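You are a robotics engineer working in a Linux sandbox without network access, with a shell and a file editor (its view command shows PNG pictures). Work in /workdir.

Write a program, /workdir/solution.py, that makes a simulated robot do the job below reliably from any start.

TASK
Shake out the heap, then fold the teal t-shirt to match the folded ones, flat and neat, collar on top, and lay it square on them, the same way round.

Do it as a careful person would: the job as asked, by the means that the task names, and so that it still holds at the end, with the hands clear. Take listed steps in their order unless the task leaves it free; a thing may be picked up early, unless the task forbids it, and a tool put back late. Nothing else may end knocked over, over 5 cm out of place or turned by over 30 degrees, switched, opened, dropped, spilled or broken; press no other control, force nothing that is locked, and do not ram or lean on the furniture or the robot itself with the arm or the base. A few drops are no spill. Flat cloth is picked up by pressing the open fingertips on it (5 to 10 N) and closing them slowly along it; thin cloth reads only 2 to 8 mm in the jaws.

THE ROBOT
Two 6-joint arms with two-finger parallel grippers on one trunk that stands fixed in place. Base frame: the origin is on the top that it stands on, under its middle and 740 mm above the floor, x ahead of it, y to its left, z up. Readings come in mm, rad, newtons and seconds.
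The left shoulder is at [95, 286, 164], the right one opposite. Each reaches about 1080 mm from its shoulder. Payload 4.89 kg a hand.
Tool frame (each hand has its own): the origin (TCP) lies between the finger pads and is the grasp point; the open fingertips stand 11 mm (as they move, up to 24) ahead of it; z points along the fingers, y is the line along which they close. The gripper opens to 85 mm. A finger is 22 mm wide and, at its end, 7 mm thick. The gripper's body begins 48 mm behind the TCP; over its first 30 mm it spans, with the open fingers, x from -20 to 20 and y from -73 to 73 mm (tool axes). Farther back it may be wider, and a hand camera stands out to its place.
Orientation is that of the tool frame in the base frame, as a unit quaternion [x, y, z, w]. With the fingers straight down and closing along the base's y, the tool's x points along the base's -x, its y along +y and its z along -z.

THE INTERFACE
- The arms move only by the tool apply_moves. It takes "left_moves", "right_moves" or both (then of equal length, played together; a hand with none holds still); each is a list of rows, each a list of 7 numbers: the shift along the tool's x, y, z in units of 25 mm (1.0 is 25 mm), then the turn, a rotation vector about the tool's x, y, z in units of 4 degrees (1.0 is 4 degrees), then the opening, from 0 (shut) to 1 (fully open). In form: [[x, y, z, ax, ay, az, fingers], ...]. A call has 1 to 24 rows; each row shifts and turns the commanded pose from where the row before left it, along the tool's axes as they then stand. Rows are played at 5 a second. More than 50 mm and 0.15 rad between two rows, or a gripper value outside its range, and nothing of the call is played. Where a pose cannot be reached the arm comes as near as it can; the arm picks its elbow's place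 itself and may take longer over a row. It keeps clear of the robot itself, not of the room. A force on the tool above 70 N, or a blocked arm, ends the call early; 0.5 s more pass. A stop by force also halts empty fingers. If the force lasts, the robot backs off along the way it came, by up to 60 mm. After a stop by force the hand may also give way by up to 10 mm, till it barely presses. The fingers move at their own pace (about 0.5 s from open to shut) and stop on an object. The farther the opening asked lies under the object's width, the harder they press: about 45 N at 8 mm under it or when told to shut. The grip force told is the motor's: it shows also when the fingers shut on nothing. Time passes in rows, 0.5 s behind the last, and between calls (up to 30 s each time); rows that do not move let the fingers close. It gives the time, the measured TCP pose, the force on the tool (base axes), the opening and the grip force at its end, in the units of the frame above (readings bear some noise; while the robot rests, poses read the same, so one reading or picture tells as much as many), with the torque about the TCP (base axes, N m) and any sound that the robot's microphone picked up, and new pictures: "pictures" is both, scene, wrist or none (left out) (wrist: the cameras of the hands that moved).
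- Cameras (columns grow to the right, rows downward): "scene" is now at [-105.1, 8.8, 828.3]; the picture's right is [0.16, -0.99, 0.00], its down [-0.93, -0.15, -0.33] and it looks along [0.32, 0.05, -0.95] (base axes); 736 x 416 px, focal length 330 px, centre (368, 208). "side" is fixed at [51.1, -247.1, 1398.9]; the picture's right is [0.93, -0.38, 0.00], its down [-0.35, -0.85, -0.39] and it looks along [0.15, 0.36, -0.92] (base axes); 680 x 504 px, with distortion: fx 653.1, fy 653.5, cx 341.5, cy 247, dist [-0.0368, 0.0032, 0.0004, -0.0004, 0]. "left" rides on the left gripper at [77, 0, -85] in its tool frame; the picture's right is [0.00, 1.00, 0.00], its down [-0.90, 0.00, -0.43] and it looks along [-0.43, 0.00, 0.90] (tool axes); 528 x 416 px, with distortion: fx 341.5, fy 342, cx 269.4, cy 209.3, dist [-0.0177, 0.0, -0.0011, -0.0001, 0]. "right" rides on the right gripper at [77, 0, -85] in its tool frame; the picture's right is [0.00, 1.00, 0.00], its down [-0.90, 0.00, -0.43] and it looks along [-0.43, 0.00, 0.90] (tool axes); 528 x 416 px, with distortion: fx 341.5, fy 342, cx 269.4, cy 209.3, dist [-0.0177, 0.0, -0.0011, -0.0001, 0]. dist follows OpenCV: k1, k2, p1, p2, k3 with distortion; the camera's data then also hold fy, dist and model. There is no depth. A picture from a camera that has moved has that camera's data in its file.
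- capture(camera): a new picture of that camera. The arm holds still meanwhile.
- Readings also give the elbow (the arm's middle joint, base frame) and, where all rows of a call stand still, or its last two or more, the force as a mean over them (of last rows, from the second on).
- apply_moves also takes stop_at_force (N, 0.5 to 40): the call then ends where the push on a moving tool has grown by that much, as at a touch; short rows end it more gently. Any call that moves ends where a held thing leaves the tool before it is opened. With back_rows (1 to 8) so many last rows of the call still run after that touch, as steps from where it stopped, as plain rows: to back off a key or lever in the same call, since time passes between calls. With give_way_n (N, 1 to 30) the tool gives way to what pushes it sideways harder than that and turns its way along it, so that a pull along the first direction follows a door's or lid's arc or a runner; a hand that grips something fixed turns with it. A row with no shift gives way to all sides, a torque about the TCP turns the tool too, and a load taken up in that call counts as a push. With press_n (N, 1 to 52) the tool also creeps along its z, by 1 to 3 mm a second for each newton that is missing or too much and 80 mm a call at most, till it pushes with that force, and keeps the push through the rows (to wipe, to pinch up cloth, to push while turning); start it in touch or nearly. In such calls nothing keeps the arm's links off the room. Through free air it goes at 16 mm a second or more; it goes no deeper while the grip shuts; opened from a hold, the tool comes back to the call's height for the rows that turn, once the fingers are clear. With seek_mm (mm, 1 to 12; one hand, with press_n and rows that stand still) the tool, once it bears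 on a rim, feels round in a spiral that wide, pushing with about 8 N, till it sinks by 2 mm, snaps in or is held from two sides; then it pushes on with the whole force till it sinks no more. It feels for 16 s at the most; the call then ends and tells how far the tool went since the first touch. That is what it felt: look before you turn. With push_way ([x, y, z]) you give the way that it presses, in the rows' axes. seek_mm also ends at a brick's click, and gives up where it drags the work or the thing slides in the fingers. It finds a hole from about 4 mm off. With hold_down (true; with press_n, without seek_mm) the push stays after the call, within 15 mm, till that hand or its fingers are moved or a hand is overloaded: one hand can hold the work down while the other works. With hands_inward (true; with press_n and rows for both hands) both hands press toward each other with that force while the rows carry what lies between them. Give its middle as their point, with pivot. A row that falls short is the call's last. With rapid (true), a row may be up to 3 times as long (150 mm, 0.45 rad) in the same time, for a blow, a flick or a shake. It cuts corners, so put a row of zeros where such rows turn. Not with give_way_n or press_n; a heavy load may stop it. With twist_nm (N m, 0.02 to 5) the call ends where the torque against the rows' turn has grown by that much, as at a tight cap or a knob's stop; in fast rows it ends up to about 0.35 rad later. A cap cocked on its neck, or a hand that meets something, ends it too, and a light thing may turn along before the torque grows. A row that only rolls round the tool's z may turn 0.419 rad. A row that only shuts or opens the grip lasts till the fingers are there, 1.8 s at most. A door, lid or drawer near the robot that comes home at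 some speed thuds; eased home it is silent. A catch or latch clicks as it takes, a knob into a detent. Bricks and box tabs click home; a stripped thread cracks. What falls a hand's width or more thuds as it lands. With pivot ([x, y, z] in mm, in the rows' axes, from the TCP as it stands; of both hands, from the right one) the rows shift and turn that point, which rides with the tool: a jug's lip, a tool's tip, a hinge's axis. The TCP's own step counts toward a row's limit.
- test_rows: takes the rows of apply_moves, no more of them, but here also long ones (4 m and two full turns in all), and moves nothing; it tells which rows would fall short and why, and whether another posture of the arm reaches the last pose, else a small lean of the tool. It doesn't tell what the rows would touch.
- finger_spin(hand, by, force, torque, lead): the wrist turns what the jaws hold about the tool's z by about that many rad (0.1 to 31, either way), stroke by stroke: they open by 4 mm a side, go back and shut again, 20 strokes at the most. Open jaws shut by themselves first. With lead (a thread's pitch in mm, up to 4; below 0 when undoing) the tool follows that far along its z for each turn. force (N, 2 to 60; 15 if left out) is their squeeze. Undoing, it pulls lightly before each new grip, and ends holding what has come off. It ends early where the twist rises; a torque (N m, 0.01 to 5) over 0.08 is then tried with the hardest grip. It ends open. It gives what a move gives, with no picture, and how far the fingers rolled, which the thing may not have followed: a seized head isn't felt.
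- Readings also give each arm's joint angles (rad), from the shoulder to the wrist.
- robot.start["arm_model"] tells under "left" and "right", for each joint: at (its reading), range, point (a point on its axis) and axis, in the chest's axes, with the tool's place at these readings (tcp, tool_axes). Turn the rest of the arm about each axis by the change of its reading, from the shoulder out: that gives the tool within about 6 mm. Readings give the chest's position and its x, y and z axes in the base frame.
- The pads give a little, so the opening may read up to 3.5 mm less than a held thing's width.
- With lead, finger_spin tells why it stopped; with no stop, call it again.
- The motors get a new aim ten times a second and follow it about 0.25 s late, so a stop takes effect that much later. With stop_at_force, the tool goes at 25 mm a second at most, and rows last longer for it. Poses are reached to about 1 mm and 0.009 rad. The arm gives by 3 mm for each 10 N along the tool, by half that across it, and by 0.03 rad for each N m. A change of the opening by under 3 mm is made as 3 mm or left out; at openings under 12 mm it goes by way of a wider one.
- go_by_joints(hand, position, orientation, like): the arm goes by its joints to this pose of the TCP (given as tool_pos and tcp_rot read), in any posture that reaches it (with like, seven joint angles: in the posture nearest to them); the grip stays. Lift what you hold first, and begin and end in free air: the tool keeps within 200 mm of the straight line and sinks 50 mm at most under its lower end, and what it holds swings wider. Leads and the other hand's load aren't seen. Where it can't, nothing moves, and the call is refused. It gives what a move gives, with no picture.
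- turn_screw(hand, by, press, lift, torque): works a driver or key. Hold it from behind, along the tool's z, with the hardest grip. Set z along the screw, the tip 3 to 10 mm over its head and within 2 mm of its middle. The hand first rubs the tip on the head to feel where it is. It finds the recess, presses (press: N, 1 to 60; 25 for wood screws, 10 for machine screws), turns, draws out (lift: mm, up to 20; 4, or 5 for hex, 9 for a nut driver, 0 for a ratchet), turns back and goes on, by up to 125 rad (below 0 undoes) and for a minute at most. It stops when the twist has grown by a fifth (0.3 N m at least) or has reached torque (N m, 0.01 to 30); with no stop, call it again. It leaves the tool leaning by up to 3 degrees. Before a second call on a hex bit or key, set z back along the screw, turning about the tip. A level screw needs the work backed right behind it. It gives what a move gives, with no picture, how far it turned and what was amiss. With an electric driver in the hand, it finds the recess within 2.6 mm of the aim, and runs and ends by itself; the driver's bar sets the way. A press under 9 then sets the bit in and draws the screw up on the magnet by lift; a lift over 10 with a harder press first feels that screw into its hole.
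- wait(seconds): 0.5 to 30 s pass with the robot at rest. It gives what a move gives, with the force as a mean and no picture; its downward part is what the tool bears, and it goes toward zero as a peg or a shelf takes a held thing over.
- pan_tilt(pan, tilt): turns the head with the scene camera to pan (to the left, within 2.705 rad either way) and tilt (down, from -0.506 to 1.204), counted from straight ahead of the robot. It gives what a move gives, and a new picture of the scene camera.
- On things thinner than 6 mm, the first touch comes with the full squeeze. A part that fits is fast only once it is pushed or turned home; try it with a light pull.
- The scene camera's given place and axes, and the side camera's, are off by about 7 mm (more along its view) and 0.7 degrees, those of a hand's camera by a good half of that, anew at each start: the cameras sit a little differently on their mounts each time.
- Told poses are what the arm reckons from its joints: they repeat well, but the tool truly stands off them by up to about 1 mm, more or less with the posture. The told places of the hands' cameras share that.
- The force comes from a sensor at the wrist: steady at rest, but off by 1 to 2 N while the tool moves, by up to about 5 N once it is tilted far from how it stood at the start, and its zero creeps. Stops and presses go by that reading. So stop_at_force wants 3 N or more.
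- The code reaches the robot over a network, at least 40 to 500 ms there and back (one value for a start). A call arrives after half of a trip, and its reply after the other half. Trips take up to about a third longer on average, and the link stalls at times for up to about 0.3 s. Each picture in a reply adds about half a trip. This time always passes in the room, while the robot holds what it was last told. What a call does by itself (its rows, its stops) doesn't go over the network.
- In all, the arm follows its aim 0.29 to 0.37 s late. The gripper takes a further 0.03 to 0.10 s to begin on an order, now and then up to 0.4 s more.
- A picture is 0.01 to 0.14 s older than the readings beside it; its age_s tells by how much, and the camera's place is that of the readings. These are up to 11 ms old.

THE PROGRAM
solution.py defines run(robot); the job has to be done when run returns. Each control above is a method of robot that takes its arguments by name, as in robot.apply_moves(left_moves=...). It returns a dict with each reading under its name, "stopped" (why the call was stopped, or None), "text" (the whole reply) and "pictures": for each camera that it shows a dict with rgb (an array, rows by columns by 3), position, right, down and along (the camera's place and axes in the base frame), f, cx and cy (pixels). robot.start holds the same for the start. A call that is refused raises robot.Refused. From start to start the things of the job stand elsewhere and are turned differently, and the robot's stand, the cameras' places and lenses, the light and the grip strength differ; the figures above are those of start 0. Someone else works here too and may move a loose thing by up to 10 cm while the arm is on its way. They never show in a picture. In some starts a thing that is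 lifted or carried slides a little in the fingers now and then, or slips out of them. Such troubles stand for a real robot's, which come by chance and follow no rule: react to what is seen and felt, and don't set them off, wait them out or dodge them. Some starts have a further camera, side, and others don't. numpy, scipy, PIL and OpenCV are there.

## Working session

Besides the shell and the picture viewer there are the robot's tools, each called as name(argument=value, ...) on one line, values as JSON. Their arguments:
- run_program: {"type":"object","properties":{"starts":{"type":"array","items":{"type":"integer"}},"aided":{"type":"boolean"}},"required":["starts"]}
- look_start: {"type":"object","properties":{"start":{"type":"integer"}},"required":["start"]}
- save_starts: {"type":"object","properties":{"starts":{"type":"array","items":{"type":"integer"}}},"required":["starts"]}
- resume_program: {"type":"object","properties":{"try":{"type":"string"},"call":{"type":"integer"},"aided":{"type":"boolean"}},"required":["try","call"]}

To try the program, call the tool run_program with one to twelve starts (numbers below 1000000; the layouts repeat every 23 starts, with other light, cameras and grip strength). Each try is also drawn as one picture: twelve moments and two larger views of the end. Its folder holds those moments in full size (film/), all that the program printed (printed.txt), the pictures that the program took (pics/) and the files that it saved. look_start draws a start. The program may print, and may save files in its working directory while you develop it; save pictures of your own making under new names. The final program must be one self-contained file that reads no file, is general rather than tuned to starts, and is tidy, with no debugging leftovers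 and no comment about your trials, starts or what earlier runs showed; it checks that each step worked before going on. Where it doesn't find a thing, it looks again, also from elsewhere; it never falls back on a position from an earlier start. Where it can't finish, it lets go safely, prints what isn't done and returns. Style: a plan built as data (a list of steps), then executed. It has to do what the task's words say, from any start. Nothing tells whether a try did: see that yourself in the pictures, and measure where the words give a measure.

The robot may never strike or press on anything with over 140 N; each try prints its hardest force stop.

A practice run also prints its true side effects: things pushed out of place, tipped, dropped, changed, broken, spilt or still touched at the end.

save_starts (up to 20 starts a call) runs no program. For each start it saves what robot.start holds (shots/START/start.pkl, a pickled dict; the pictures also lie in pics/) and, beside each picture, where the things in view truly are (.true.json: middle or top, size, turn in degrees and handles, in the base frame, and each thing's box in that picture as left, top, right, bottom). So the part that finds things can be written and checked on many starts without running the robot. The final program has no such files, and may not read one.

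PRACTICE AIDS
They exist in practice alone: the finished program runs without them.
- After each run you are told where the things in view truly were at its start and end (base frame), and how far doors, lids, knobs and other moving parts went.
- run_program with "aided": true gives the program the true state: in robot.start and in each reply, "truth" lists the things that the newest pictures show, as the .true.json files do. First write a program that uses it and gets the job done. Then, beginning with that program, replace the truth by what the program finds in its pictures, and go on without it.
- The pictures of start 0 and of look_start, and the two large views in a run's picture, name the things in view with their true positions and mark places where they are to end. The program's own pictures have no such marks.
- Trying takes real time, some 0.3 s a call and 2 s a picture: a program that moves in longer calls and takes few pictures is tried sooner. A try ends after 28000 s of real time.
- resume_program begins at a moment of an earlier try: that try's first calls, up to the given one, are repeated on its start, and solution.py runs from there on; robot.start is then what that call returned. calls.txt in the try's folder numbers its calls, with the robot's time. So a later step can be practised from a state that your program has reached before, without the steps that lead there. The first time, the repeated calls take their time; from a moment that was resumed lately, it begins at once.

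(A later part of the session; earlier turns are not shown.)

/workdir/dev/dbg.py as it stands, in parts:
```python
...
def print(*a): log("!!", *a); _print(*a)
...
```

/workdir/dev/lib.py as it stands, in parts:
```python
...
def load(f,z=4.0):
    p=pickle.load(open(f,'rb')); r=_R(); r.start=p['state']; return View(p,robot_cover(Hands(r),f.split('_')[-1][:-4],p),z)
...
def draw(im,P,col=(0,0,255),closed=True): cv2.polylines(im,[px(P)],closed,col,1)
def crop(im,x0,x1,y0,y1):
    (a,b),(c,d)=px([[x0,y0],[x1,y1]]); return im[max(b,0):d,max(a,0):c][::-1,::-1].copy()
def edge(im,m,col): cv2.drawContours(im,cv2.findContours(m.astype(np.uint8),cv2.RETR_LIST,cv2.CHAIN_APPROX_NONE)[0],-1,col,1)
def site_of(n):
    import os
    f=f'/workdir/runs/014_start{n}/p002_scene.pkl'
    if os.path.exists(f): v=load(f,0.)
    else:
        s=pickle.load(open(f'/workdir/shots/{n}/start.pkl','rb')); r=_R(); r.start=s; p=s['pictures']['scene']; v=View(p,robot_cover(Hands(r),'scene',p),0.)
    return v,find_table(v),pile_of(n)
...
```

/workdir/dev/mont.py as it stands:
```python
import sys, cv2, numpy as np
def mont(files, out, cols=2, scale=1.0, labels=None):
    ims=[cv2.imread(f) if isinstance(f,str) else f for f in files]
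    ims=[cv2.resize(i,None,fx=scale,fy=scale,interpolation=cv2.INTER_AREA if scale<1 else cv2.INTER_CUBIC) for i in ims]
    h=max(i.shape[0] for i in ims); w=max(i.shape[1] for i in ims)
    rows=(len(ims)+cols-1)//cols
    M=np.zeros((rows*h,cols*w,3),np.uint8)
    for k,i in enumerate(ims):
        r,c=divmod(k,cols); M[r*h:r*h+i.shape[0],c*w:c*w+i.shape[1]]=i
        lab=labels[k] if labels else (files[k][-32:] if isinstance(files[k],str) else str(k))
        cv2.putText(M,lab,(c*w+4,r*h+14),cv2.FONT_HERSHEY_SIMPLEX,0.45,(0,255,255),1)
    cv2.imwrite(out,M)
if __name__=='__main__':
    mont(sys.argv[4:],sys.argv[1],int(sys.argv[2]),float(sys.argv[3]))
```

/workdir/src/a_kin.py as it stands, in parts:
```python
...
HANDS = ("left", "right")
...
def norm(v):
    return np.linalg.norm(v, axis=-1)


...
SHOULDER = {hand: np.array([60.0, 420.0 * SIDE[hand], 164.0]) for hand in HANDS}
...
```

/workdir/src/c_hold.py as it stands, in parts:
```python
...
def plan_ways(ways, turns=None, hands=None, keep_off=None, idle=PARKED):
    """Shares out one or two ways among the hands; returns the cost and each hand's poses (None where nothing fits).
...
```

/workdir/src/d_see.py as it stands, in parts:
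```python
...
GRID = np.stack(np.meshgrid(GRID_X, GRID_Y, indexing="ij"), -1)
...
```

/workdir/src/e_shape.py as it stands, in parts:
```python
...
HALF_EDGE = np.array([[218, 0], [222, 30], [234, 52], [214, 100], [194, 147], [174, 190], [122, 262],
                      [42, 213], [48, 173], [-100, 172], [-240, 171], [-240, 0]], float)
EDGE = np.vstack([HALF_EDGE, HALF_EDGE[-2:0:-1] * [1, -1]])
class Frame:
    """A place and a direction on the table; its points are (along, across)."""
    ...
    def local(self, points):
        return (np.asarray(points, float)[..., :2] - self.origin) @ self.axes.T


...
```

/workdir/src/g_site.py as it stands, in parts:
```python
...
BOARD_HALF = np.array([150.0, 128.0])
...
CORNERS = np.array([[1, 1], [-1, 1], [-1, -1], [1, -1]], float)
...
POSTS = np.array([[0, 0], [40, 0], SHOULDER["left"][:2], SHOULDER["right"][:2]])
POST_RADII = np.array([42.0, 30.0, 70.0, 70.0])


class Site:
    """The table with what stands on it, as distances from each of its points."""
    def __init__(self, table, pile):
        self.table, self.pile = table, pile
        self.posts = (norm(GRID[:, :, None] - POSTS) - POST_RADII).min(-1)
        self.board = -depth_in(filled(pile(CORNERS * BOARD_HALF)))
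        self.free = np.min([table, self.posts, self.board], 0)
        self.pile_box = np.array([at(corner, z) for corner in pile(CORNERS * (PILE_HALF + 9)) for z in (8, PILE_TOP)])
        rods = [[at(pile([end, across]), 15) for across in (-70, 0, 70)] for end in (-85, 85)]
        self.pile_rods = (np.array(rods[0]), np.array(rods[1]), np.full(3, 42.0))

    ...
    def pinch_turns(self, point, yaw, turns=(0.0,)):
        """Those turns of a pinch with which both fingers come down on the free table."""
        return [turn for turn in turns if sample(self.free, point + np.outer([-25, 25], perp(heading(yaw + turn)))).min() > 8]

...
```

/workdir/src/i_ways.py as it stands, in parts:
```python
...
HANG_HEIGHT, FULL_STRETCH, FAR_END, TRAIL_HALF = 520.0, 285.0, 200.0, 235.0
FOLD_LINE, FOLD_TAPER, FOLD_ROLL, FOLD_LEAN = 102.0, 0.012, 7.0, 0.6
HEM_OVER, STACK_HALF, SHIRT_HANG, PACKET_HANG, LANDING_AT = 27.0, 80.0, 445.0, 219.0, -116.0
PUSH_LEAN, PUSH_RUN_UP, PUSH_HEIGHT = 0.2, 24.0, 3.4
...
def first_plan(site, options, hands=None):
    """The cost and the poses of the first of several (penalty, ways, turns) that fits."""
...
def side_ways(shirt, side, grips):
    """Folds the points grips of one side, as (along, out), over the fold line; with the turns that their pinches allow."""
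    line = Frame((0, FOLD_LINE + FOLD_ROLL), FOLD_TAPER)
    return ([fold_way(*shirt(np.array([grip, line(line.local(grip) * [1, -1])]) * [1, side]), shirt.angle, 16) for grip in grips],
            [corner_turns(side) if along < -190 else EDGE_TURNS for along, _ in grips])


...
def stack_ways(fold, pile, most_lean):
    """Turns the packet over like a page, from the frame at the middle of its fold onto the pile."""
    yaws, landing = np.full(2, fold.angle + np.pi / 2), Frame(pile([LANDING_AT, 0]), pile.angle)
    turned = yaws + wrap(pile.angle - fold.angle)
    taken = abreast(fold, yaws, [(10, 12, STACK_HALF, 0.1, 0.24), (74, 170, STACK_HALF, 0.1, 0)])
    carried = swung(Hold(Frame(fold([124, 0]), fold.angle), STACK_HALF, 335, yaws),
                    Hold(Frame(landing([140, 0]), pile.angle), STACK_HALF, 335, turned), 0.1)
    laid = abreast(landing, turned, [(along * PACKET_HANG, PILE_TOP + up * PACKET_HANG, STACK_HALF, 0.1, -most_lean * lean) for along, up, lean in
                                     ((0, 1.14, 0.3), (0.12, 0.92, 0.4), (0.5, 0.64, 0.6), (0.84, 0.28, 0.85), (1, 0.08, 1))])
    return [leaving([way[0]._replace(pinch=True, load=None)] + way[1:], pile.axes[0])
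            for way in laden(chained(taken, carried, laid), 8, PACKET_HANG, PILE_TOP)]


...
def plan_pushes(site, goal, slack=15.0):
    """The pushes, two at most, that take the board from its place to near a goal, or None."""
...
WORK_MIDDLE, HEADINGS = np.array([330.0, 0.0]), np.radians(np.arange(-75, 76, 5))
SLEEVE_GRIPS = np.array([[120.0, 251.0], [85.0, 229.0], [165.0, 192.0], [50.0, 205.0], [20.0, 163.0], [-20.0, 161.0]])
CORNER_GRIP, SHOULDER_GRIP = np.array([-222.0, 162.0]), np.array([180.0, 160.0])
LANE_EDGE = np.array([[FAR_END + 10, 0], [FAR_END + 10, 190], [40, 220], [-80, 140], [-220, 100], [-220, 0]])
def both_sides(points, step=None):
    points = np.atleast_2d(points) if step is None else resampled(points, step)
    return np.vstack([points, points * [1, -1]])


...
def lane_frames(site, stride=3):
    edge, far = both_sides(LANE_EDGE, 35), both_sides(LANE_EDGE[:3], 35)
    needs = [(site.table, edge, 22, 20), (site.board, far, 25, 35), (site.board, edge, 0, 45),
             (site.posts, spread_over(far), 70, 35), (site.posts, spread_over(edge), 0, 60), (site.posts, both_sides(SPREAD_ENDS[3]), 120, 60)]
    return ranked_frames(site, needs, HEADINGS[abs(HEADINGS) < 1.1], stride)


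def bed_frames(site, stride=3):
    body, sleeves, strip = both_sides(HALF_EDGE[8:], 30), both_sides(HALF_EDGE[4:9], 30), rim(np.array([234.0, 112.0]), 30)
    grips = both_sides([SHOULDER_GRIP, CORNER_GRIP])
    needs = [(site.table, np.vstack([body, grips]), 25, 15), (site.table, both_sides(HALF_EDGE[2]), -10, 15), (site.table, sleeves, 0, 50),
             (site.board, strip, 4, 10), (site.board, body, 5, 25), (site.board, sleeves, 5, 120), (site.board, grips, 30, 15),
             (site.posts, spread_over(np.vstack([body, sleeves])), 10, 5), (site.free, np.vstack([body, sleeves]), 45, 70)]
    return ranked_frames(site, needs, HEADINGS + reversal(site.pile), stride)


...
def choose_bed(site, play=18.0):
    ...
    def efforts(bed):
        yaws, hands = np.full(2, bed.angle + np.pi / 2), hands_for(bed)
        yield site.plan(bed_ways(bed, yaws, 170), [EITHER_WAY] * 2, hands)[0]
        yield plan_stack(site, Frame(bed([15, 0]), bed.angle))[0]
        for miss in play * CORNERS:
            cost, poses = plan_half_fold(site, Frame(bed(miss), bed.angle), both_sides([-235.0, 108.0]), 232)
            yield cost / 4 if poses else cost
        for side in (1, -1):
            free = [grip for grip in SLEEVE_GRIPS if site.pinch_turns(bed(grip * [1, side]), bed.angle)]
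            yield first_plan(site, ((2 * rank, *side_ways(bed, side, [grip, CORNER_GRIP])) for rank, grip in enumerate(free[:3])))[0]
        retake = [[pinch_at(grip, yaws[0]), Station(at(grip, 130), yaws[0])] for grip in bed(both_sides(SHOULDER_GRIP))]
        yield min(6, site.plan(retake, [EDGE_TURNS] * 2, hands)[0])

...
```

```bash
cd /workdir && export OMP_NUM_THREADS=1; python3 /tmp/q64.py '026_*'; cat dev/lib.py | head -80
```

```text
161 seen pile vs true [ 3. -0.] -1.1 middle [19.  9.] neck [-99.  20.] hem [[-87.0, -56.0], [-84.0, 89.0]] [67.0, 70.0] [[132, 106], [-88, 129], [-85, -111], [121, -103]] 84.0
162 seen pile vs true [ 9. -1.] -1.9 middle [36. -0.] neck [-89.   8.] hem [[-100.0, -56.0], [-86.0, 68.0]] [59.0, 63.0] [[121, -105], [136, 107], [-67, 113], [-94, -99]] 93.0
165 seen pile vs true [3. 4.] -0.6 middle [18.  7.] neck [-111.    8.] hem [[-87.0, -80.0], [-79.0, 120.0]] [57.0, 27.0] [[127, 112], [-84, 125], [-88, -101], [119, -107]] 87.0
166 seen pile vs true [2. 9.] 0.1 middle [28. 14.] neck [-94.   5.] hem [[-84.0, -26.0], [-83.0, 106.0]] [59.0, 51.0] [[129, 111], [-69, 134], [-83, -84], [125, -96]] 92.0
168 seen pile vs true [ 5. -1.] -0.5 middle [17.  7.] neck [-111.   -2.] hem [[-65.0, -84.0], [-75.0, 80.0]] [60.0, 59.0] [[123, 116], [-89, 108], [-92, -99], [124, -106]] 92.0
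171 seen pile vs true [6. 7.] -1.0 middle [24.  0.] neck [-105.   -4.] hem [[-79.0, -45.0], [-60.0, 70.0]] [56.0, 56.0] [[123, -108], [135, 101], [-91, 109], [-89, -89]] 92.0
174 seen pile vs true [-5. -1.] -1.8 middle [9. 1.] neck [-118.    7.] hem [[-96.0, -38.0], [-80.0, 93.0]] [54.0, 65.0] [[119, 105], [-86, 122], [-105, -98], [110, -109]] 85.0
181 seen pile vs true [-2.  3.] -1.4 middle [15.  6.] neck [-108.   10.] hem [[-103.0, -43.0], [-101.0, 102.0]] [58.0, 71.0] [[112, -110], [122, 108], [-102, 120], [-98, -98]] 82.0
import glob,sys,pickle,json
sys.path.insert(0,'/workdir/dev')
exec(''.join(open(f).read() for f in sorted(glob.glob('/workdir/src/[a-y]_*.py'))))
PILES = {0: (539.0, 343.0, 25.0), 1: (312.0, 255.0, 102.0), 2: (428.0, 330.0, 32.0), 3: (432.0, 304.0, 36.0), 4: (279.0, 285.0, 88.0), 5: (193.0, 215.0, 87.0), 6: (168.0, -214.0, -101.0), 7: (459.0, 195.0, 27.0), 8: (516.0, 322.0, 38.0), 9: (521.0, 280.0, 58.0), 10: (334.0, 252.0, 72.0), 11: (391.0, 395.0, 98.0), 12: (320.0, 317.0, 77.0), 13: (359.0, 317.0, 79.0), 14: (311.0, 369.0, 66.0), 15: (435.0, 225.0, 52.0), 16: (356.0, 333.0, 96.0), 17: (433.0, 185.0, 43.0), 18: (310.0, 472.0, 111.0), 19: (483.0, 198.0, 49.0), 20: (370.0, 362.0, 115.0), 21: (345.0, 370.0, 66.0), 22: (182.0, -212.0, -98.0)}
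def pile_of(n): x,y,a=PILES[n%23]; return Frame((x,y),np.radians(a-90))
from mont import mont
class _R: pass
def load(f,z=4.0):
    p=pickle.load(open(f,'rb')); r=_R(); r.start=p['state']; return View(p,robot_cover(Hands(r),f.split('_')[-1][:-4],p),z)
def px(P): return np.round((np.asarray(P)[...,:2]-CORNER)[...,::-1]/CELL).astype(np.int32)
def draw(im,P,col=(0,0,255),closed=True): cv2.polylines(im,[px(P)],closed,col,1)
def crop(im,x0,x1,y0,y1):
    (a,b),(c,d)=px([[x0,y0],[x1,y1]]); return im[max(b,0):d,max(a,0):c][::-1,::-1].copy()
def edge(im,m,col): cv2.drawContours(im,cv2.findContours(m.astype(np.uint8),cv2.RETR_LIST,cv2.CHAIN_APPROX_NONE)[0],-1,col,1)
def site_of(n):
    import os
    f=f'/workdir/runs/014_start{n}/p002_scene.pkl'
    if os.path.exists(f): v=load(f,0.)
    else:
        s=pickle.load(open(f'/workdir/shots/{n}/start.pkl','rb')); r=_R(); r.start=s; p=s['pictures']['scene']; v=View(p,robot_cover(Hands(r),'scene',p),0.)
    return v,find_table(v),pile_of(n)
def dataset(pat=''):
    import re
    un=lambda b:np.unpackbits(b)[:GRID.shape[0]*GRID.shape[1]].reshape(GRID.shape[:2])>0
    for key,d in pickle.load(open('/tmp/data.pkl','rb')).items():
        if d is None or not re.search(pat,key): continue
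        v=View.__new__(View); v.__dict__.update(d['view']); v.rgb=cv2.imdecode(v.rgb,1)
        for k in ('teal','purple','wood','seen'): setattr(v,k,un(getattr(v,k)))
        yield key,v,un(d['cloth']),d['truth']
def states(pat=''):
    import re
    un=lambda b:np.unpackbits(b)[:GRID.shape[0]*GRID.shape[1]].reshape(GRID.shape[:2])>0
    for key,d in pickle.load(open('/tmp/states.pkl','rb')).items():
        if not re.search(pat,key): continue
        v=View.__new__(View); v.rgb=cv2.imdecode(d['rgb'],1)
        for k in d['masks']: setattr(v,k,un(d['masks'][k]))
        d=dict(d,**{k:Frame(d[k][:2],d[k][2]) for k in('lane','bed','pile')})
        yield key,Sight(v,un(d['cloth'])),d
def tile(sight,marks,half=300,scale=0.7,frame=None):
    im=sight.view.rgb[...,::-1].copy()
    for P,col,kind in marks:
        if kind=='o': cv2.circle(im,tuple(px(P).tolist()),8,col,2)
        elif kind=='.': cv2.circle(im,tuple(px(P).tolist()),3,col,-1)
        else: cv2.drawMarker(im,tuple(px(P).tolist()),col,cv2.MARKER_CROSS,11,2)
    C=Frame(0*CORNER,frame.angle if frame else 0); L=C.local(sight.line); C=Frame(C((L.min(0)+L.max(0))/2),C.angle)
    a=np.arange(half,-half,-2/scale); c=((C(np.stack(np.meshgrid(a,a,indexing='ij'),-1))-CORNER)/CELL).astype(np.float32)
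    return cv2.remap(im,c[...,1],c[...,0],cv2.INTER_AREA)
def tmarks(T): return [] if T is None else [(P,c,'+') for P,c in zip(T,[(0,0,255),(0,0,255),(0,255,255),(0,255,255),(255,0,255)])]
```

View /workdir/dev/a.png

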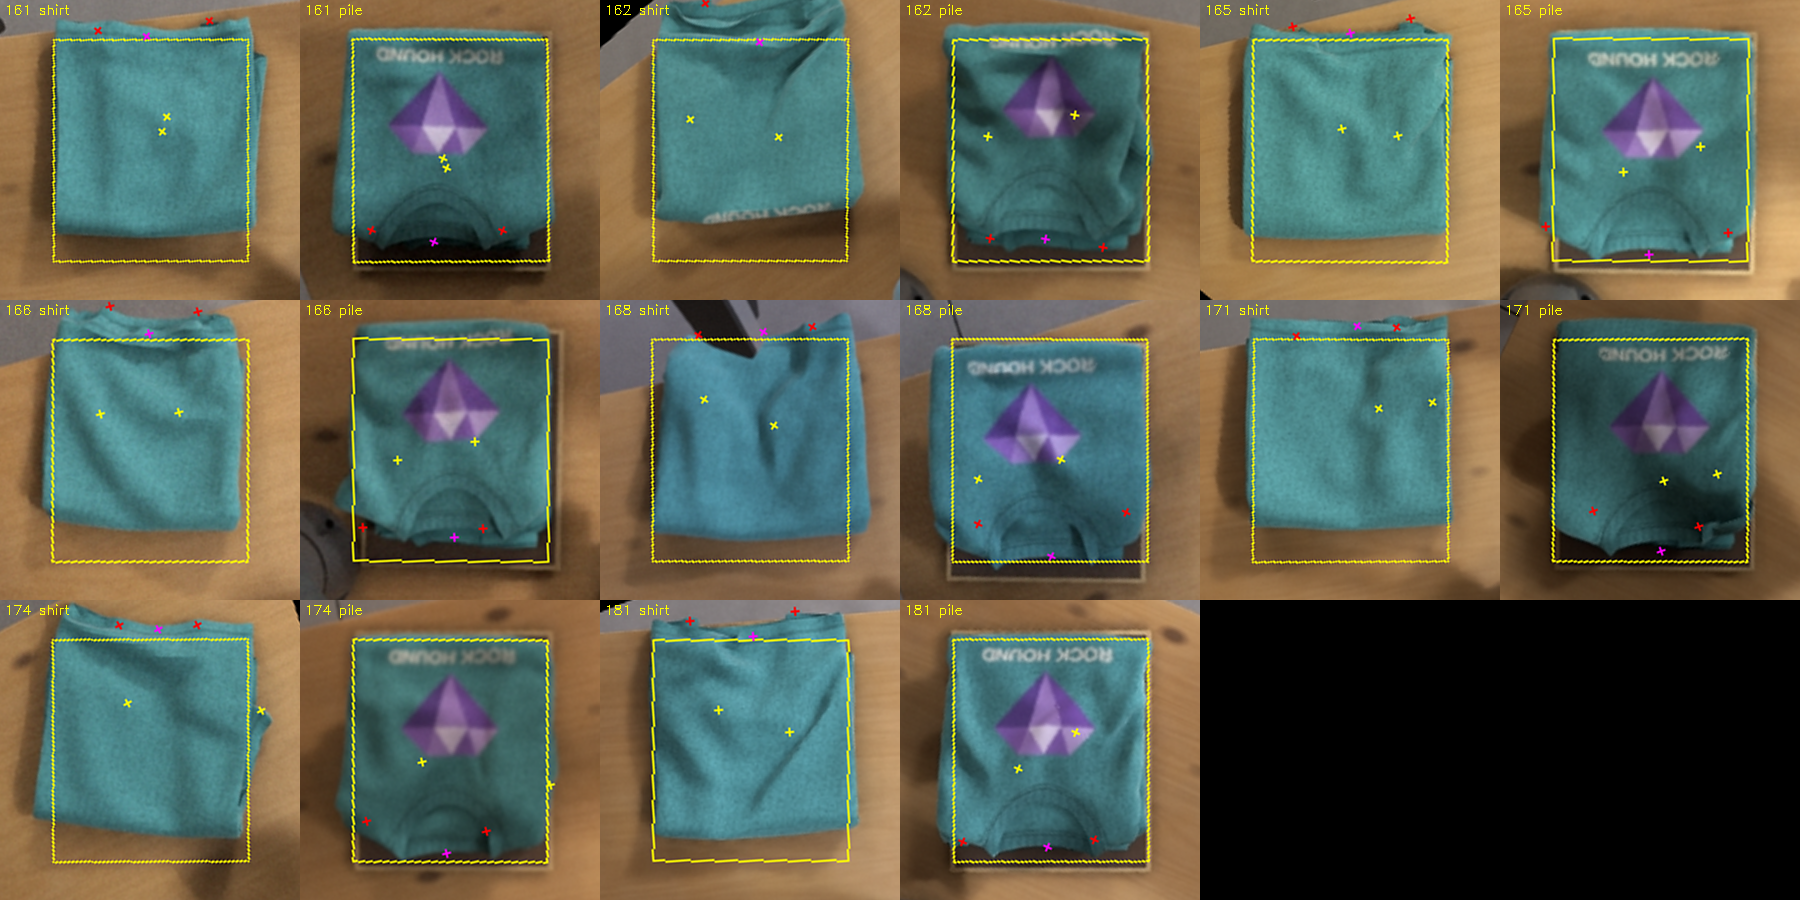

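```bash
cd /workdir && export OMP_NUM_THREADS=1; cat > /tmp/q70.py <<'E'
exec(open('/workdir/dev/lib.py').read())
first=True
for d in sorted(glob.glob('/workdir/runs/'+sys.argv[1])):
    fs=sorted(glob.glob(d+'/p[0-9]*.pkl')); P=[pickle.load(open(f,'rb')) for f in fs]
    TT=lambda p:(lambda T:T if isinstance(T,list) else T['things'])(p['state'].get('truth') or [])
    for i,p in enumerate(P):
        if 'neatness' not in p['names']: continue
        k=max(j for j in range(i) if 'stack' in P[j]['names'] and 'see' in P[j]['names'])
        if first:
            for t in TT(p): print(t)
            first=False
        for j in (k,i):
            t=[t for t in TT(P[j]) if t['name']=='teal t-shirt'][0]
            print(d[-3:],{k:v for k,v in t.items() if k in('size','top_z','yaw')},end=' | ')
        print()
E
python3 /tmp/q70.py '026_*'
```

```text
{'name': 'teal t-shirt', 'centre': [555.0, 330.0, 62.0], 'corners': [[691.0, 268.0, 64.0], [619.0, 477.0, 70.0], [402.0, 373.0, 64.0], [497.0, 190.0, 73.0]], 'top_z': 84.0, 'own_corners': [[452.0, 398.0, 67.0], [584.0, 457.0, 70.0], [543.0, 353.0, 62.0], [537.0, 361.0, 68.0]], 'lies_open': 0.3, 'neck': [515.0, 441.0, 53.0]}
161 {'top_z': 40.0} | 161 {'top_z': 84.0} | 
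162 {'top_z': 41.0} | 162 {'top_z': 93.0} | 
165 {'top_z': 38.0} | 165 {'top_z': 87.0} | 
166 {'top_z': 46.0} | 166 {'top_z': 92.0} | 
168 {'top_z': 39.0} | 168 {'top_z': 92.0} | 
171 {'top_z': 46.0} | 171 {'top_z': 92.0} | 
174 {'top_z': 50.0} | 174 {'top_z': 85.0} | 
181 {'top_z': 36.0} | 181 {'top_z': 82.0} | 
```

```bash
cd /workdir && export OMP_NUM_THREADS=1; cat > /tmp/q71.py <<'E'
exec(open('/workdir/dev/lib.py').read())
ims=[];labs=[]
for n in map(int,sys.argv[1:]):
    v,table,pile=site_of(n); aside,lane,bed,trail=[Frame(*x) for x in pickle.load(open(f'/tmp/places{n}.pkl','rb'))]; site=Site(table,aside)
    im=v.rgb[...,::-1].copy(); draw(im,bed(EDGE)); draw(im,aside(CORNERS*BOARD_HALF),(255,0,0)); edge(im,site.free>0,(0,255,0)); draw(im,lane(np.vstack([LANE_EDGE,LANE_EDGE[::-1]*[1,-1]])),(0,255,255))
    ims.append(crop(im,-290,750,-700,700)); labs.append(str(n)); print(n,bed.origin,round(np.degrees(bed.angle)),pile.local(aside.origin).round())
mont(ims,'/workdir/dev/a.png',3,0.85,labs)
E
python3 /tmp/q71.py 1 6 22 5 7 10
```

```text
1 [ 252. -194.] -30 [0. 0.]
6 [300. 172.] 210 [0. 0.]
22 [294. 190.] 215 [0. 0.]
5 [ 288. -170.] -20 [0. 0.]
7 [270.  40.] -55 [  0. 120.]
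10 [312. 124.] -30 [ -0. 240.]
```

View /workdir/dev/a.png

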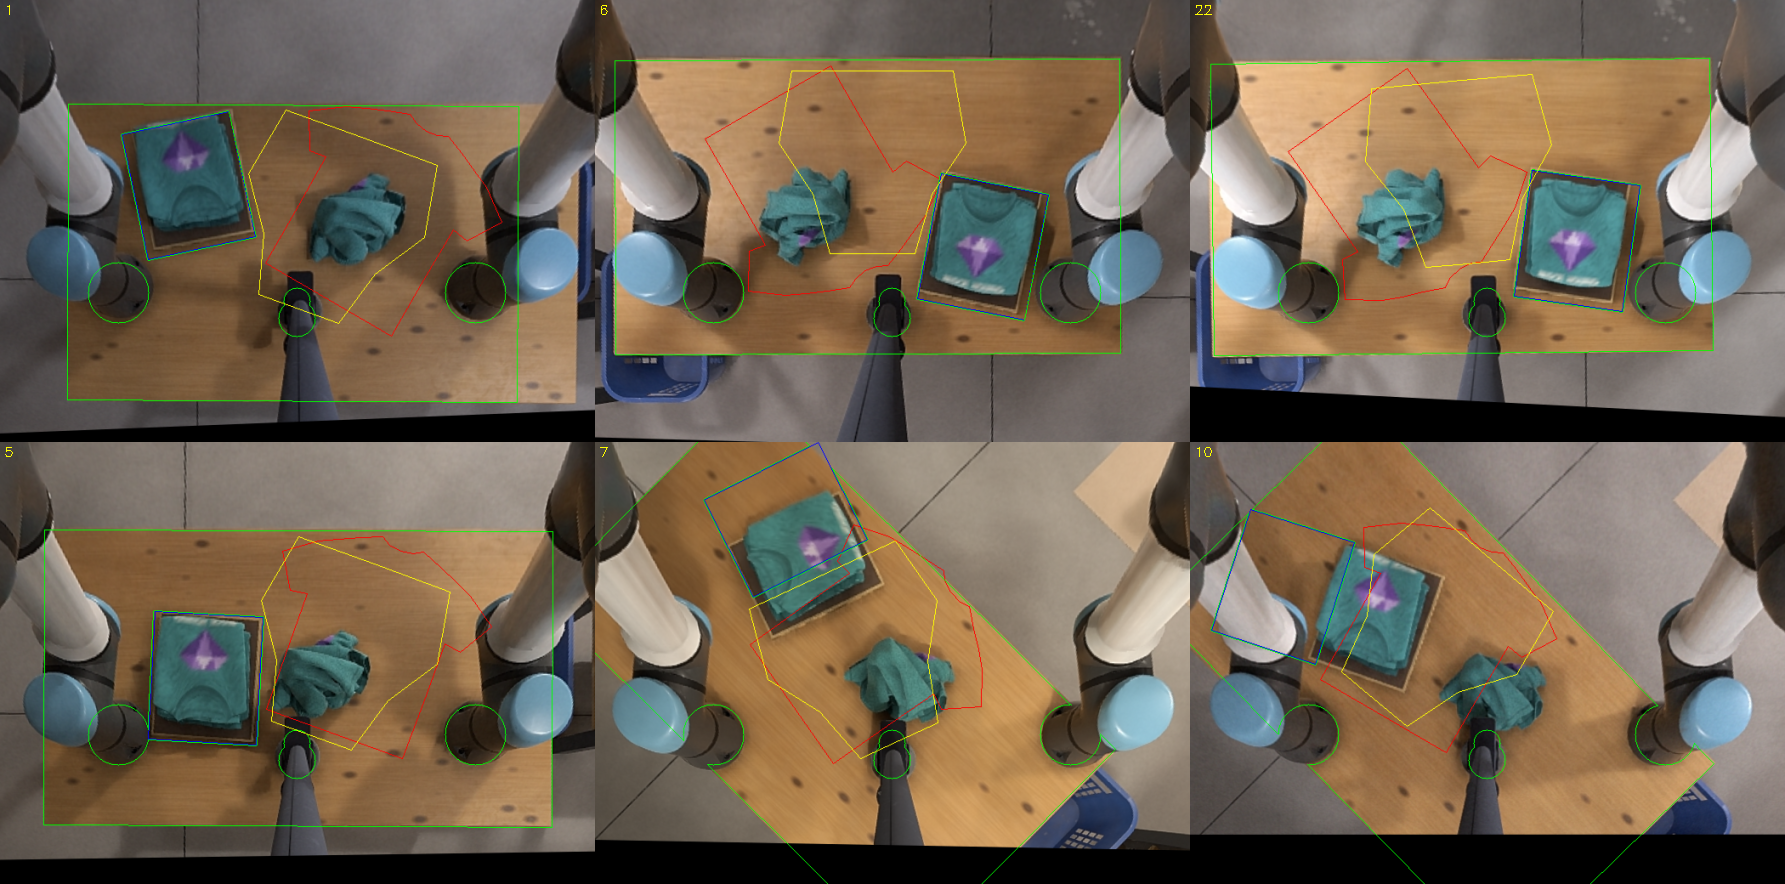

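```bash
cd /workdir && export OMP_NUM_THREADS=1; HALF=320 python3 dev/v2.py 7 0.8 'see<(check_flat|fold|stack)|neatness' 026_start183 026_start162 | tail -5; grep -E "fold_side|^!!" runs/026_start183/log.txt | grep -vE "look|view|picture" | cut -c1-150 | head -48
```

```text
!! fold the right side in: no free way for the arms
#65 t=206.2 real=1477 cpu=90  travel<approach<pinch<fold<fold_side | l [227, 770, 308] F[0.1, -0.4, 0.7] w84.8 | r [58, 283, 51] F[-0.3, 0.1, -0.6] w4
#66 t=207.3 real=1481 cpu=90  approach<pinch<fold<fold_side | r [54, 281, 6] F[0.4, 0.1, 2.4] w42.0
#67 t=214.4 real=1540 cpu=90  squeeze<pinch<fold<fold_side | r [69, 271, 7] F[-2.1, 0.9, 7.7] w2.8
#68 t=218.0 real=1572 cpu=90  put<fold<fold_side | r [142, 158, 14] F[0.1, -0.6, -1.0] w2.8
#69 t=219.5 real=1586 cpu=90  grip<put<fold<fold_side | r [142, 158, 14] F[0.5, 0.2, 1.7] w34.0
#70 t=220.8 real=1596 cpu=90  put<fold<fold_side | r [157, 139, 81] F[0.0, -0.4, -1.6] w33.6
#73 t=231.2 real=1611 cpu=91  travel<approach<pinch<fold<fold_side | l [392, 454, 48] F[-0.8, -2.0, 1.1] w42.4 | r [277, 357, 48] F[0.8, -0.5, 0.0] w4
#74 t=232.3 real=1615 cpu=91  approach<pinch<fold<fold_side | l [395, 454, 9] F[-1.1, -2.0, 1.4] w42.4 | r [276, 356, 7] F[-0.2, -0.4, 2.6] w42.4
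#75 t=239.4 real=1680 cpu=91  squeeze<pinch<fold<fold_side | l [402, 438, 10] F[-3.3, -0.1, 10.7] w0.0 | r [278, 338, 8] F[0.3, 0.7, 7.6] w4.4
!! fold the right side in: the cloth is not in the fingers
#80 t=254.5 real=1725 cpu=93  travel<approach<pinch<fold<fold_side | l [386, 442, 48] F[-0.8, -0.8, 0.4] w41.6 | r [254, 346, 45] F[0.2, -0.5, 0.0] w4
#81 t=256.5 real=1735 cpu=93  approach<pinch<fold<fold_side | l [386, 443, 9] F[-0.1, -1.4, 1.5] w42.0 | r [249, 348, 7] F[0.5, -0.3, 0.2] w42.0
#82 t=263.6 real=1799 cpu=93  squeeze<pinch<fold<fold_side | l [396, 428, 10] F[-2.7, 0.0, 11.0] w2.0 | r [253, 331, 9] F[-0.6, 0.2, 8.0] w3.2
#83 t=266.2 real=1829 cpu=93  put<fold<fold_side | l [429, 372, 15] F[-0.6, -2.1, 0.3] w2.0 | r [278, 287, 12] F[-0.4, 0.2, -0.1] w3.2
#84 t=267.5 real=1839 cpu=93  grip<put<fold<fold_side | l [429, 373, 16] F[-1.1, -2.0, 3.8] w34.0 | r [278, 287, 14] F[-0.6, -0.9, 2.0] w35.2
#85 t=268.8 real=1847 cpu=93  put<fold<fold_side | l [443, 353, 81] F[-0.4, -2.4, -0.4] w34.0 | r [293, 266, 80] F[0.1, -0.3, -1.6] w34.4
#88 t=277.2 real=1857 cpu=94  travel<approach<pinch<fold<fold_side | l [310, -43, 43] F[0.8, -0.8, 1.6] w42.0 | r [536, 189, 43] F[0.2, -0.1, 0.3] w42
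#89 t=278.4 real=1861 cpu=94  approach<pinch<fold<fold_side | l [311, -40, 4] F[0.7, -0.7, 1.2] w42.0 | r [540, 188, 4] F[-0.1, 0.0, 2.4] w42.4
#90 t=285.4 real=1918 cpu=94  squeeze<pinch<fold<fold_side | l [301, -25, 5] F[1.5, -1.7, 5.6] w4.0 | r [531, 204, 6] F[0.6, -1.8, 6.5] w4.4
#91 t=288.5 real=1943 cpu=94  put<fold<fold_side | l [186, 155, 14] F[0.7, -1.0, 2.2] w4.0 | r [492, 262, 13] F[0.4, 0.6, 1.8] w4.0
#92 t=289.8 real=1952 cpu=94  grip<put<fold<fold_side | l [186, 155, 13] F[0.1, -0.3, 0.7] w34.0 | r [492, 263, 14] F[1.0, 1.1, 3.6] w34.4
#93 t=291.6 real=1963 cpu=94  put<fold<fold_side | l [175, 178, 81] F[0.6, 0.0, 0.3] w34.0 | r [480, 283, 79] F[-0.1, 1.2, 1.1] w34.0
!! fold it in half: the shirt is not folded square
!! shake out the heap: stopped in row 6 (left hand): the held thing left the tool; the commanded pose is now the measured one
#194 t=571.1 real=3746 cpu=105  travel<approach<pinch<fold<fold_side | l [30, 240, 48] F[2.2, -0.4, 1.4] w42.4 | r [338, 458, 42] F[0.1, 0.1, -0.1] w4
#195 t=572.2 real=3748 cpu=105  approach<pinch<fold<fold_side | l [33, 240, 7] F[1.4, -0.1, 1.9] w42.4 | r [338, 459, 4] F[0.0, 0.8, 2.5] w42.4
#196 t=579.2 real=3776 cpu=105  squeeze<pinch<fold<fold_side | l [44, 225, 7] F[1.3, -1.4, 7.8] w1.6 | r [350, 444, 6] F[-0.8, 2.5, 7.9] w3.2
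#197 t=581.5 real=3789 cpu=105  put<fold<fold_side | l [88, 164, 14] F[1.6, -1.7, 1.4] w1.6 | r [391, 387, 12] F[-0.1, 0.0, 0.2] w3.2
#198 t=582.8 real=3796 cpu=105  grip<put<fold<fold_side | l [88, 165, 15] F[1.6, -1.5, 2.6] w34.0 | r [391, 388, 13] F[0.3, -0.6, 1.5] w34.8
#199 t=584.1 real=3802 cpu=105  put<fold<fold_side | l [103, 143, 81] F[1.7, -1.3, 0.5] w33.6 | r [405, 367, 79] F[0.0, -0.2, -1.0] w34.4
#202 t=601.8 real=3825 cpu=115  travel<approach<pinch<fold<fold_side | l [542, 221, 42] F[1.2, -0.7, 1.1] w42.0 | r [344, 14, 42] F[-0.2, 0.2, 0.5] w4
#203 t=603.7 real=3832 cpu=115  approach<pinch<fold<fold_side | l [543, 224, 4] F[1.2, -0.7, 2.1] w42.0 | r [345, 15, 3] F[-0.1, 0.0, 1.2] w41.6
#204 t=610.8 real=3881 cpu=115  squeeze<pinch<fold<fold_side | l [535, 239, 4] F[1.5, -0.9, 7.0] w4.0 | r [343, 34, 4] F[-0.8, -0.7, 7.8] w4.4
#205 t=614.1 real=3906 cpu=115  put<fold<fold_side | l [505, 296, 14] F[0.3, -1.0, 1.2] w4.0 | r [226, 255, 14] F[0.2, -0.6, 0.1] w4.4
#206 t=615.4 real=3915 cpu=115  grip<put<fold<fold_side | l [505, 296, 13] F[0.5, -0.7, 0.9] w34.0 | r [226, 254, 14] F[-0.5, -0.4, 0.2] w34.0
#207 t=616.7 real=3922 cpu=115  put<fold<fold_side | l [495, 317, 81] F[0.4, -1.6, 0.1] w34.0 | r [216, 277, 81] F[-0.3, 0.1, -0.2] w34.4
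!! fold it in half: the shirt is not folded square
#310 t=883.9 real=5297 cpu=126  travel<approach<pinch<fold<fold_side | l [41, 246, 48] F[1.9, 0.3, 1.6] w42.4 | r [351, 440, 43] F[-0.5, 0.4, 0.0] w42
#311 t=885.2 real=5301 cpu=126  approach<pinch<fold<fold_side | l [41, 243, 7] F[2.1, 0.3, 1.1] w42.4 | r [354, 441, 5] F[-1.2, 0.0, 4.9] w42.0
#312 t=888.2 real=5318 cpu=126  squeeze<pinch<fold<fold_side | l [54, 227, 7] F[1.2, 1.9, 8.0] w2.0 | r [364, 427, 6] F[-1.4, 1.7, 6.9] w3.6
#313 t=891.5 real=5344 cpu=126  put<fold<fold_side | l [103, 155, 13] F[1.9, -1.0, 1.8] w1.6 | r [401, 371, 13] F[0.4, -0.4, 0.4] w3.6
#314 t=892.8 real=5351 cpu=126  grip<put<fold<fold_side | l [103, 155, 14] F[1.4, -0.2, 3.2] w34.0 | r [402, 371, 14] F[0.4, -0.3, 1.9] w34.4
#315 t=894.0 real=5357 cpu=126  put<fold<fold_side | l [118, 133, 81] F[0.8, -0.8, 1.2] w33.6 | r [415, 350, 79] F[0.1, 0.2, -0.7] w33.6
#318 t=909.8 real=5374 cpu=132  travel<approach<pinch<fold<fold_side | l [350, -11, 44] F[1.7, 0.5, 1.7] w42.0 | r [556, 203, 44] F[-0.9, 0.4, 0.7] w4
#319 t=911.7 real=5379 cpu=132  approach<pinch<fold<fold_side | l [351, -9, 4] F[0.9, 0.5, 4.4] w42.4 | r [556, 205, 3] F[-0.2, -0.4, 2.4] w42.4
#320 t=918.8 real=5419 cpu=132  squeeze<pinch<fold<fold_side | l [341, 7, 6] F[1.3, -0.3, 6.6] w3.6 | r [546, 221, 5] F[0.7, -0.3, 6.1] w2.8
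#321 t=921.9 real=5439 cpu=132  put<fold<fold_side | l [231, 182, 14] F[0.8, -0.8, 2.1] w3.6 | r [514, 270, 13] F[-0.3, 0.9, 1.3] w3.2
```

View /workdir/dev/a.png

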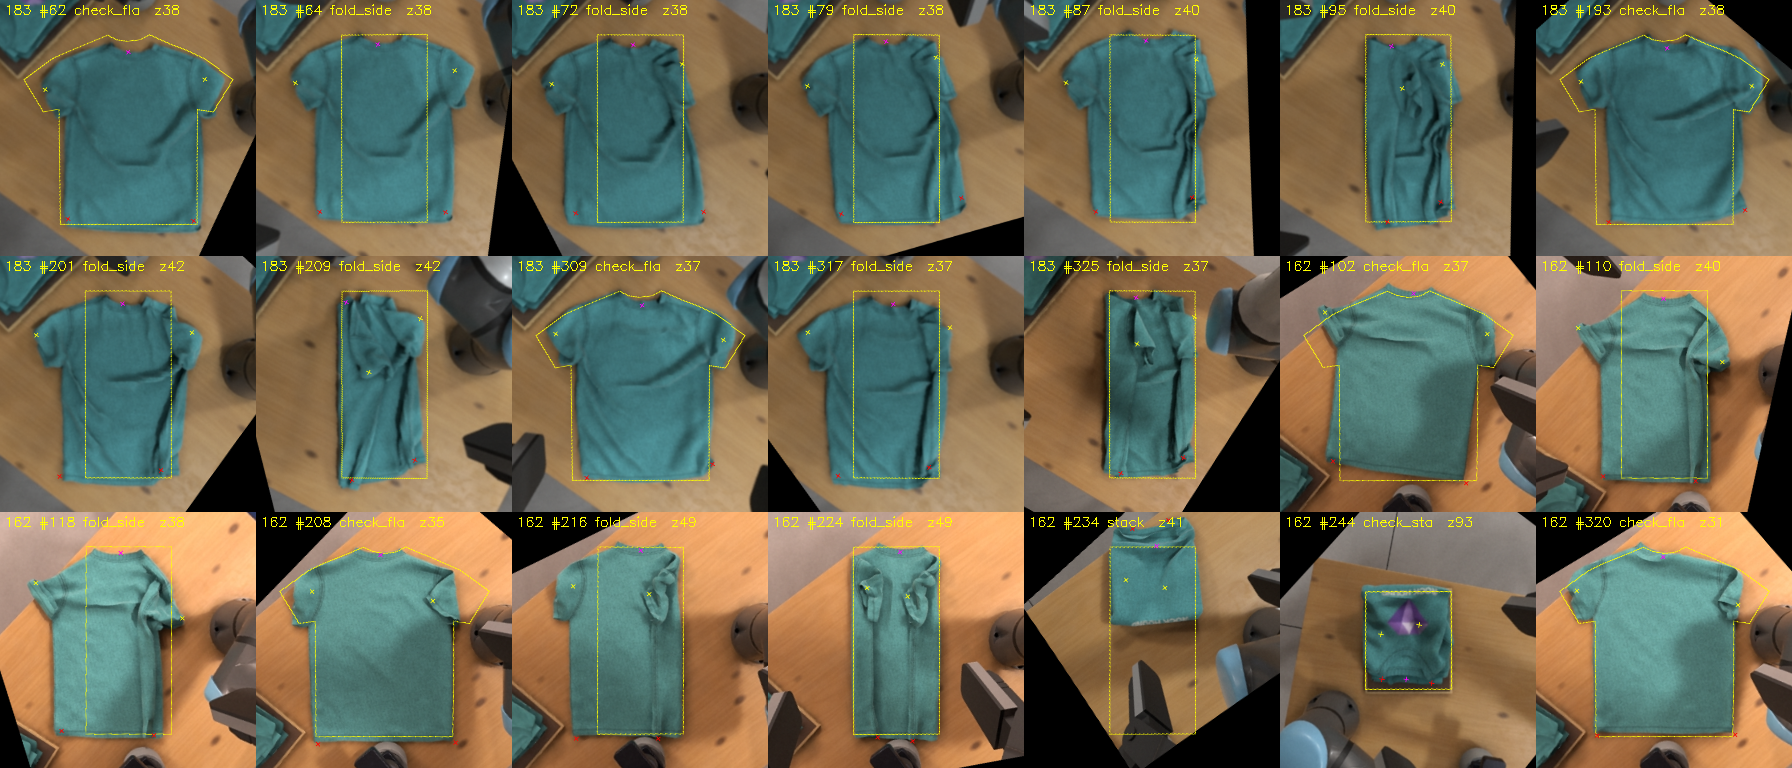

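```bash
cd /workdir && export OMP_NUM_THREADS=1; cat > /tmp/q72.py <<'E'
exec(open('/workdir/dev/lib.py').read())
rng=np.random.default_rng(int(sys.argv[1])); rev=int(sys.argv[1])
rows=[]
for k in range(330):
    ang=rng.uniform(-1.2,1.2)+np.pi*rev; bed=Frame(rng.uniform([230,-220],[400,220]),ang); side=rng.choice([1,-1])
    g=SLEEVE_GRIPS[0]; P=bed(g*[1,side]); C=bed(CORNER_GRIP*[1,side])
    d=min(norm(P-SHOULDER[h][:2]) for h in HANDS); dm=norm(P-[20,0]); dc=min(norm(C-SHOULDER[h][:2]) for h in HANDS); dcm=norm(C-[20,0])
    if d>330 and dm>200 or min(d,dc)<110 or min(dm,dcm)<75: continue
    c,p=plan_ways(*side_ways(bed,side,[g,CORNER_GRIP])); c1,_=plan_ways(*side_ways(bed,side,[g]))
    rows.append((d,dm,dc,dcm,c,c1,np.degrees(ang),side,*P))
for r in sorted(rows): print(' '.join('%5.0f'%x for x in r))
E
(python3 /tmp/q72.py 0 > /tmp/o0.txt &); python3 /tmp/q72.py 1 > /tmp/o1.txt; sleep 8; paste /tmp/o0.txt /tmp/o1.txt | awk 'NR%2==0' | head -70
```

```text
  127   442   371   137   100   100   -68    -1   187  -409	  116   322   415   520   100   100   170     1   101  -312
  150   492   270   153     9     3   -44    -1   206  -456	  124   307   271   550   100     2   141     1     8  -307
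  152   443   360   106   100   100   -58    -1   211  -400	  128   498   447   578   100   100   170    -1   176   473
  162   504   283   151     4     2   -53    -1   216  -464	  134   456   474   545     7     5   194     1   194  -421
  175   285   342    80     5     1   -60    -1   133  -261	  136   333   435   592   100   100   158     1   141  -310
  200   303   335   142     1     1   -67    -1   178  -258	  145   305   415   568   100   100   156     1   120  -288
  228   199   270   156     2     0    65     1    70   193	  149   273   301   545     3     1   220    -1    42   272
  230   312   348    82     4     1    50     1   211   247	  154   311   402   616   100     3   218    -1   139   287
  237   460   273   151   100     1    24     1   292   371	  156   367   482   627     4   100   161     1   185  -328
  241   557   174   249   100     0   -28    -1   292  -486	  159   272   346   570   100     1   221    -1    89   264
  246   406   329    99   100     1    23     1   281   312	  160   367   484   635     3     3   201    -1   189   326
  249   281   309   120     2     0    53     1   201   214	  162   470   501   575     3     3   166    -1   222   425
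  252   304   346    77     5     1   -44    -1   222  -227	  170   302   469   546     4   100   168     1   148  -274
  264   420   410    93     3     0    43     1   301   312	  174   276   471   483     4     4   182    -1   121   257
  271   454   318   109     3     0   -28    -1   319  -341	  178   365   516   599     2     2   188    -1   203   315
  273   255   298   124     5     0    46     1   197   184	  180   263   471   462     5     4   181    -1   111   247
  275   512   173   253     4     0    11     1   334   405	  182   481   525   622     2     2   188     1   242  -427
  278   527   261   179     1     0   -32    -1   338  -420	  187   266   485   475     4     3   180     1   125  -244
  283   552   235   206     2     0    33     1   342   448	  189   258   383   566     3     1   218    -1   116   239
  286   270   349    88   100     0   -33    -1   219  -183	  193   437   539   551     3     3   161    -1   247   373
  288   256   293   129   100     0    44     1   209   173	  195   405   544   634     2     2   185    -1   238   342
  292   203   285   159   100     0   -42    -1   161  -146	  198   233   334   545     3     0   224    -1    86   224
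  294   487   281   148     1     0    24     1   348   361	  202   437   555   652     2     1   183    -1   255   369
  305   249   290   134   100     0    41     1   214   157	  202   411   555   620     1     1   181     1   247  -343
  310   594   195   252   100     0   -31    -1   362  -486	  204   239   420   521     2     0   156     1   109  -222
  311   265   263   167     3     0   -49    -1   232  -160	  205   230   449   305     1     1   245    -1    94  -218
  314   518   153   269     4     0     4     1   371   381	  205   231   214   502     4     0   230    -1   -15   229
  319   341   345    94     4     0    37     1   294   203	  215   208   235   514     4     0   126     1    23  -208
  322   153   199   227   100     0   -56    -1   130  -106	  222   244   454   542     2     0   204    -1   140   213
  329   434   344    88     5     0   -20    -1   355  -275	  224   441   577   624     1     1   188     1   276  -359
  357   198   194   228   100     0    49     1   196    90	  225   323   575   498     4     3   162    -1   215   257
  363   100   129   294   100     1    68     1   101    59	  231   216   163   496     5     0   121     1   -35  -209
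  373   124   133   289   100     0    61     1   132    54	  232   528   550   625     1     1   162    -1   289   454
	  235   306   579   506     2     2   166    -1   211   240
	  237   538   548   627     1     1   161    -1   293   464
	  240   482   585   644     0     0   191     1   299  -394
	  246   549   539   599     1     1   154    -1   301   472
	  249   509   556   556     1     1   148    -1   309   419
	  252   207   408   534     3     0   143     1   126  -177
	  253   294   599   489     3     2   161    -1   215   220
	  256   398   598   490     8     5   216     1   284  -297
	  257   176   170   480     5     0   118     1   -12  -173
	  259   175   452   454     3     2   197    -1    86   162
	  264   158   233   484     4     0   122     1    37  -157
	  272   151   311   468     3     0   135     1    51  -148
	  277   487   599   570     0     0   212     1   333  -374
	  277   477   592   532     1     1   218     1   331  -362
	  281   553   543   540     1     1   222     1   339  -452
	  281   157   435   465     1     1   205    -1    90   140
	  283   586   568   651     0     0   204     1   333  -496
	  283   582   556   615     1     1   150    -1   335   489
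	  284   139   368   268     1     1   120     1    16   139
	  286   141   391   312     0     0   120     1    62   134
	  289   149   343   487     3     0   134     1    88  -132
	  291   131   281   457     3     0   130     1    42  -130
	  293   162   489   470     2     2   163     1   113  -132
	  293   333   644   549     2     1   161    -1   272   218
	  294   416   647   637     0     0   190     1   322  -287
	  295   133   319   248     0     0   114     1     1   131
	  295   353   648   536     1     1   206     1   287  -231
	  298   401   651   622     1     0   192     1   317  -270
	  300   122   415   306     2     2   231    -1    30  -122
	  301   202   533   523     1     0   164     1   167  -139
	  302   206   599   483     3     1   186     1   172  -139
	  308   423   618   507     3     3   223     1   336  -282
	  310   351   610   518     2     1   148    -1   295   218
	  312   110   304   283     1     1   249    -1    33  -109
	  314   555   598   594     0     0   217     1   374  -427
	  316   330   657   593     1     0   188     1   284  -198
	  317   129   129   427     8     2   114     1   -34  -117
```

```bash
cd /workdir && export OMP_NUM_THREADS=1; cp -r src dev/old6; python3 - <<'E'
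import re
p='src/i_ways.py'; s=open(p).read()
s=s.replace("HEM_OVER, STACK_HALF, SHIRT_HANG, PACKET_HANG, LANDING_AT = 27.0, 80.0, 445.0, 219.0, -116.0",
"HEM_OVER, STACK_HALF, SHIRT_HANG, PACKET_HANG, LANDING_AT = 16.0, 80.0, 445.0, 221.0, (-119.0, -4.0)")
s=s.replace("Frame(pile([LANDING_AT, 0]), pile.angle)","Frame(pile(LANDING_AT), pile.angle)")
s=s.replace("FOLD_LINE, FOLD_TAPER, FOLD_ROLL, FOLD_LEAN = 102.0,","FOLD_LINE, FOLD_TAPER, FOLD_ROLL, FOLD_LEAN = 100.0,")
s=s.replace("SLEEVE_GRIPS = np.array([[120.0, 251.0], [85.0, 229.0], [165.0, 192.0], [50.0, 205.0], [20.0, 163.0], [-20.0, 161.0]])",
"SLEEVE_GRIPS = np.array([[120.0, 251.0], [85.0, 229.0], [145.0, 218.0], [50.0, 205.0]])")
s=s.replace("(site.table, both_sides(HALF_EDGE[2]), -10, 15), (site.table, sleeves, 0, 50),",
"(site.table, both_sides(HALF_EDGE[2]), 5, 18), (site.table, sleeves, 0, 50),")
s=s.replace("""(site.board, grips, 30, 15),
""","""(site.board, grips, 30, 15),
             (site.bases, both_sides(SLEEVE_GRIPS[0]), 190, 22),
""")
s=s.replace("""        for side in (1, -1):
            free = [grip for grip in SLEEVE_GRIPS if site.pinch_turns(bed(grip * [1, side]), bed.angle)]
            yield first_plan(site, ((2 * rank, *side_ways(bed, side, [grip, CORNER_GRIP])) for rank, grip in enumerate(free[:3])))[0]
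""","""        for side in (1, -1):
            shirt = Frame(bed([0, side * play]), bed.angle)
            yield first_plan(site, ((2 * rank, *side_ways(shirt, side, [grip, CORNER_GRIP])) for rank, grip in enumerate(SLEEVE_GRIPS)
                                    if site.pinch_turns(shirt(grip * [1, side]), bed.angle)))[0]
""")
open(p,'w').write(s)
p='src/g_site.py'; s=open(p).read()
s=s.replace("""        self.posts = (norm(GRID[:, :, None] - POSTS) - POST_RADII).min(-1)
""","""        self.posts, self.bases = POST_DISTANCES, BASE_DISTANCES
""")
s=s.replace("""POST_RADII = np.array([42.0, 30.0, 70.0, 70.0])
""","""POST_DISTANCES = (norm(GRID[:, :, None] - POSTS) - [42.0, 30.0, 70.0, 70.0]).min(-1)
BASE_DISTANCES = norm(GRID[:, :, None] - POSTS[2:]).min(-1)
""")
open(p,'w').write(s)
E
cat > /tmp/q73.py <<'E'
exec(open('/workdir/dev/lib.py').read())
import time
for n in map(int,sys.argv[1:]):
    v,table,pile=site_of(n); site=Site(table,pile); t=time.time()
    for offset in itertools.product(range(-240,241,60),repeat=2):
        goal=pile(offset); pp=plan_pushes(site,goal)
        if pp is None: continue
        moved=Site(table,Frame(goal,pile.angle)); back=plan_pushes(moved,pile.origin) is not None
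        c,b=bed_frames(moved,8)[0]
        print(n,offset,goal.round(),'back',back,'bed %.1f'%c,b.origin,round(np.degrees(b.angle)),'lane %.1f'%lane_frames(moved,8)[0][0],flush=True)
E
(python3 /tmp/q73.py 6 > /tmp/o0.txt &); python3 /tmp/q73.py 22 1; sleep 3; cat /tmp/o0.txt
```

```text
22 (0, 0) [ 182. -212.] back True bed 0.5 [308. 160.] 165 lane 0.1
22 (60, 0) [ 123. -204.] back False bed 0.5 [308. 160.] 165 lane 0.0
1 (0, 0) [312. 255.] back True bed 1.0 [ 244. -224.] -25 lane 0.7
6 (0, 0) [ 168. -214.] back True bed 0.5 [308. 176.] 165 lane 0.0
```

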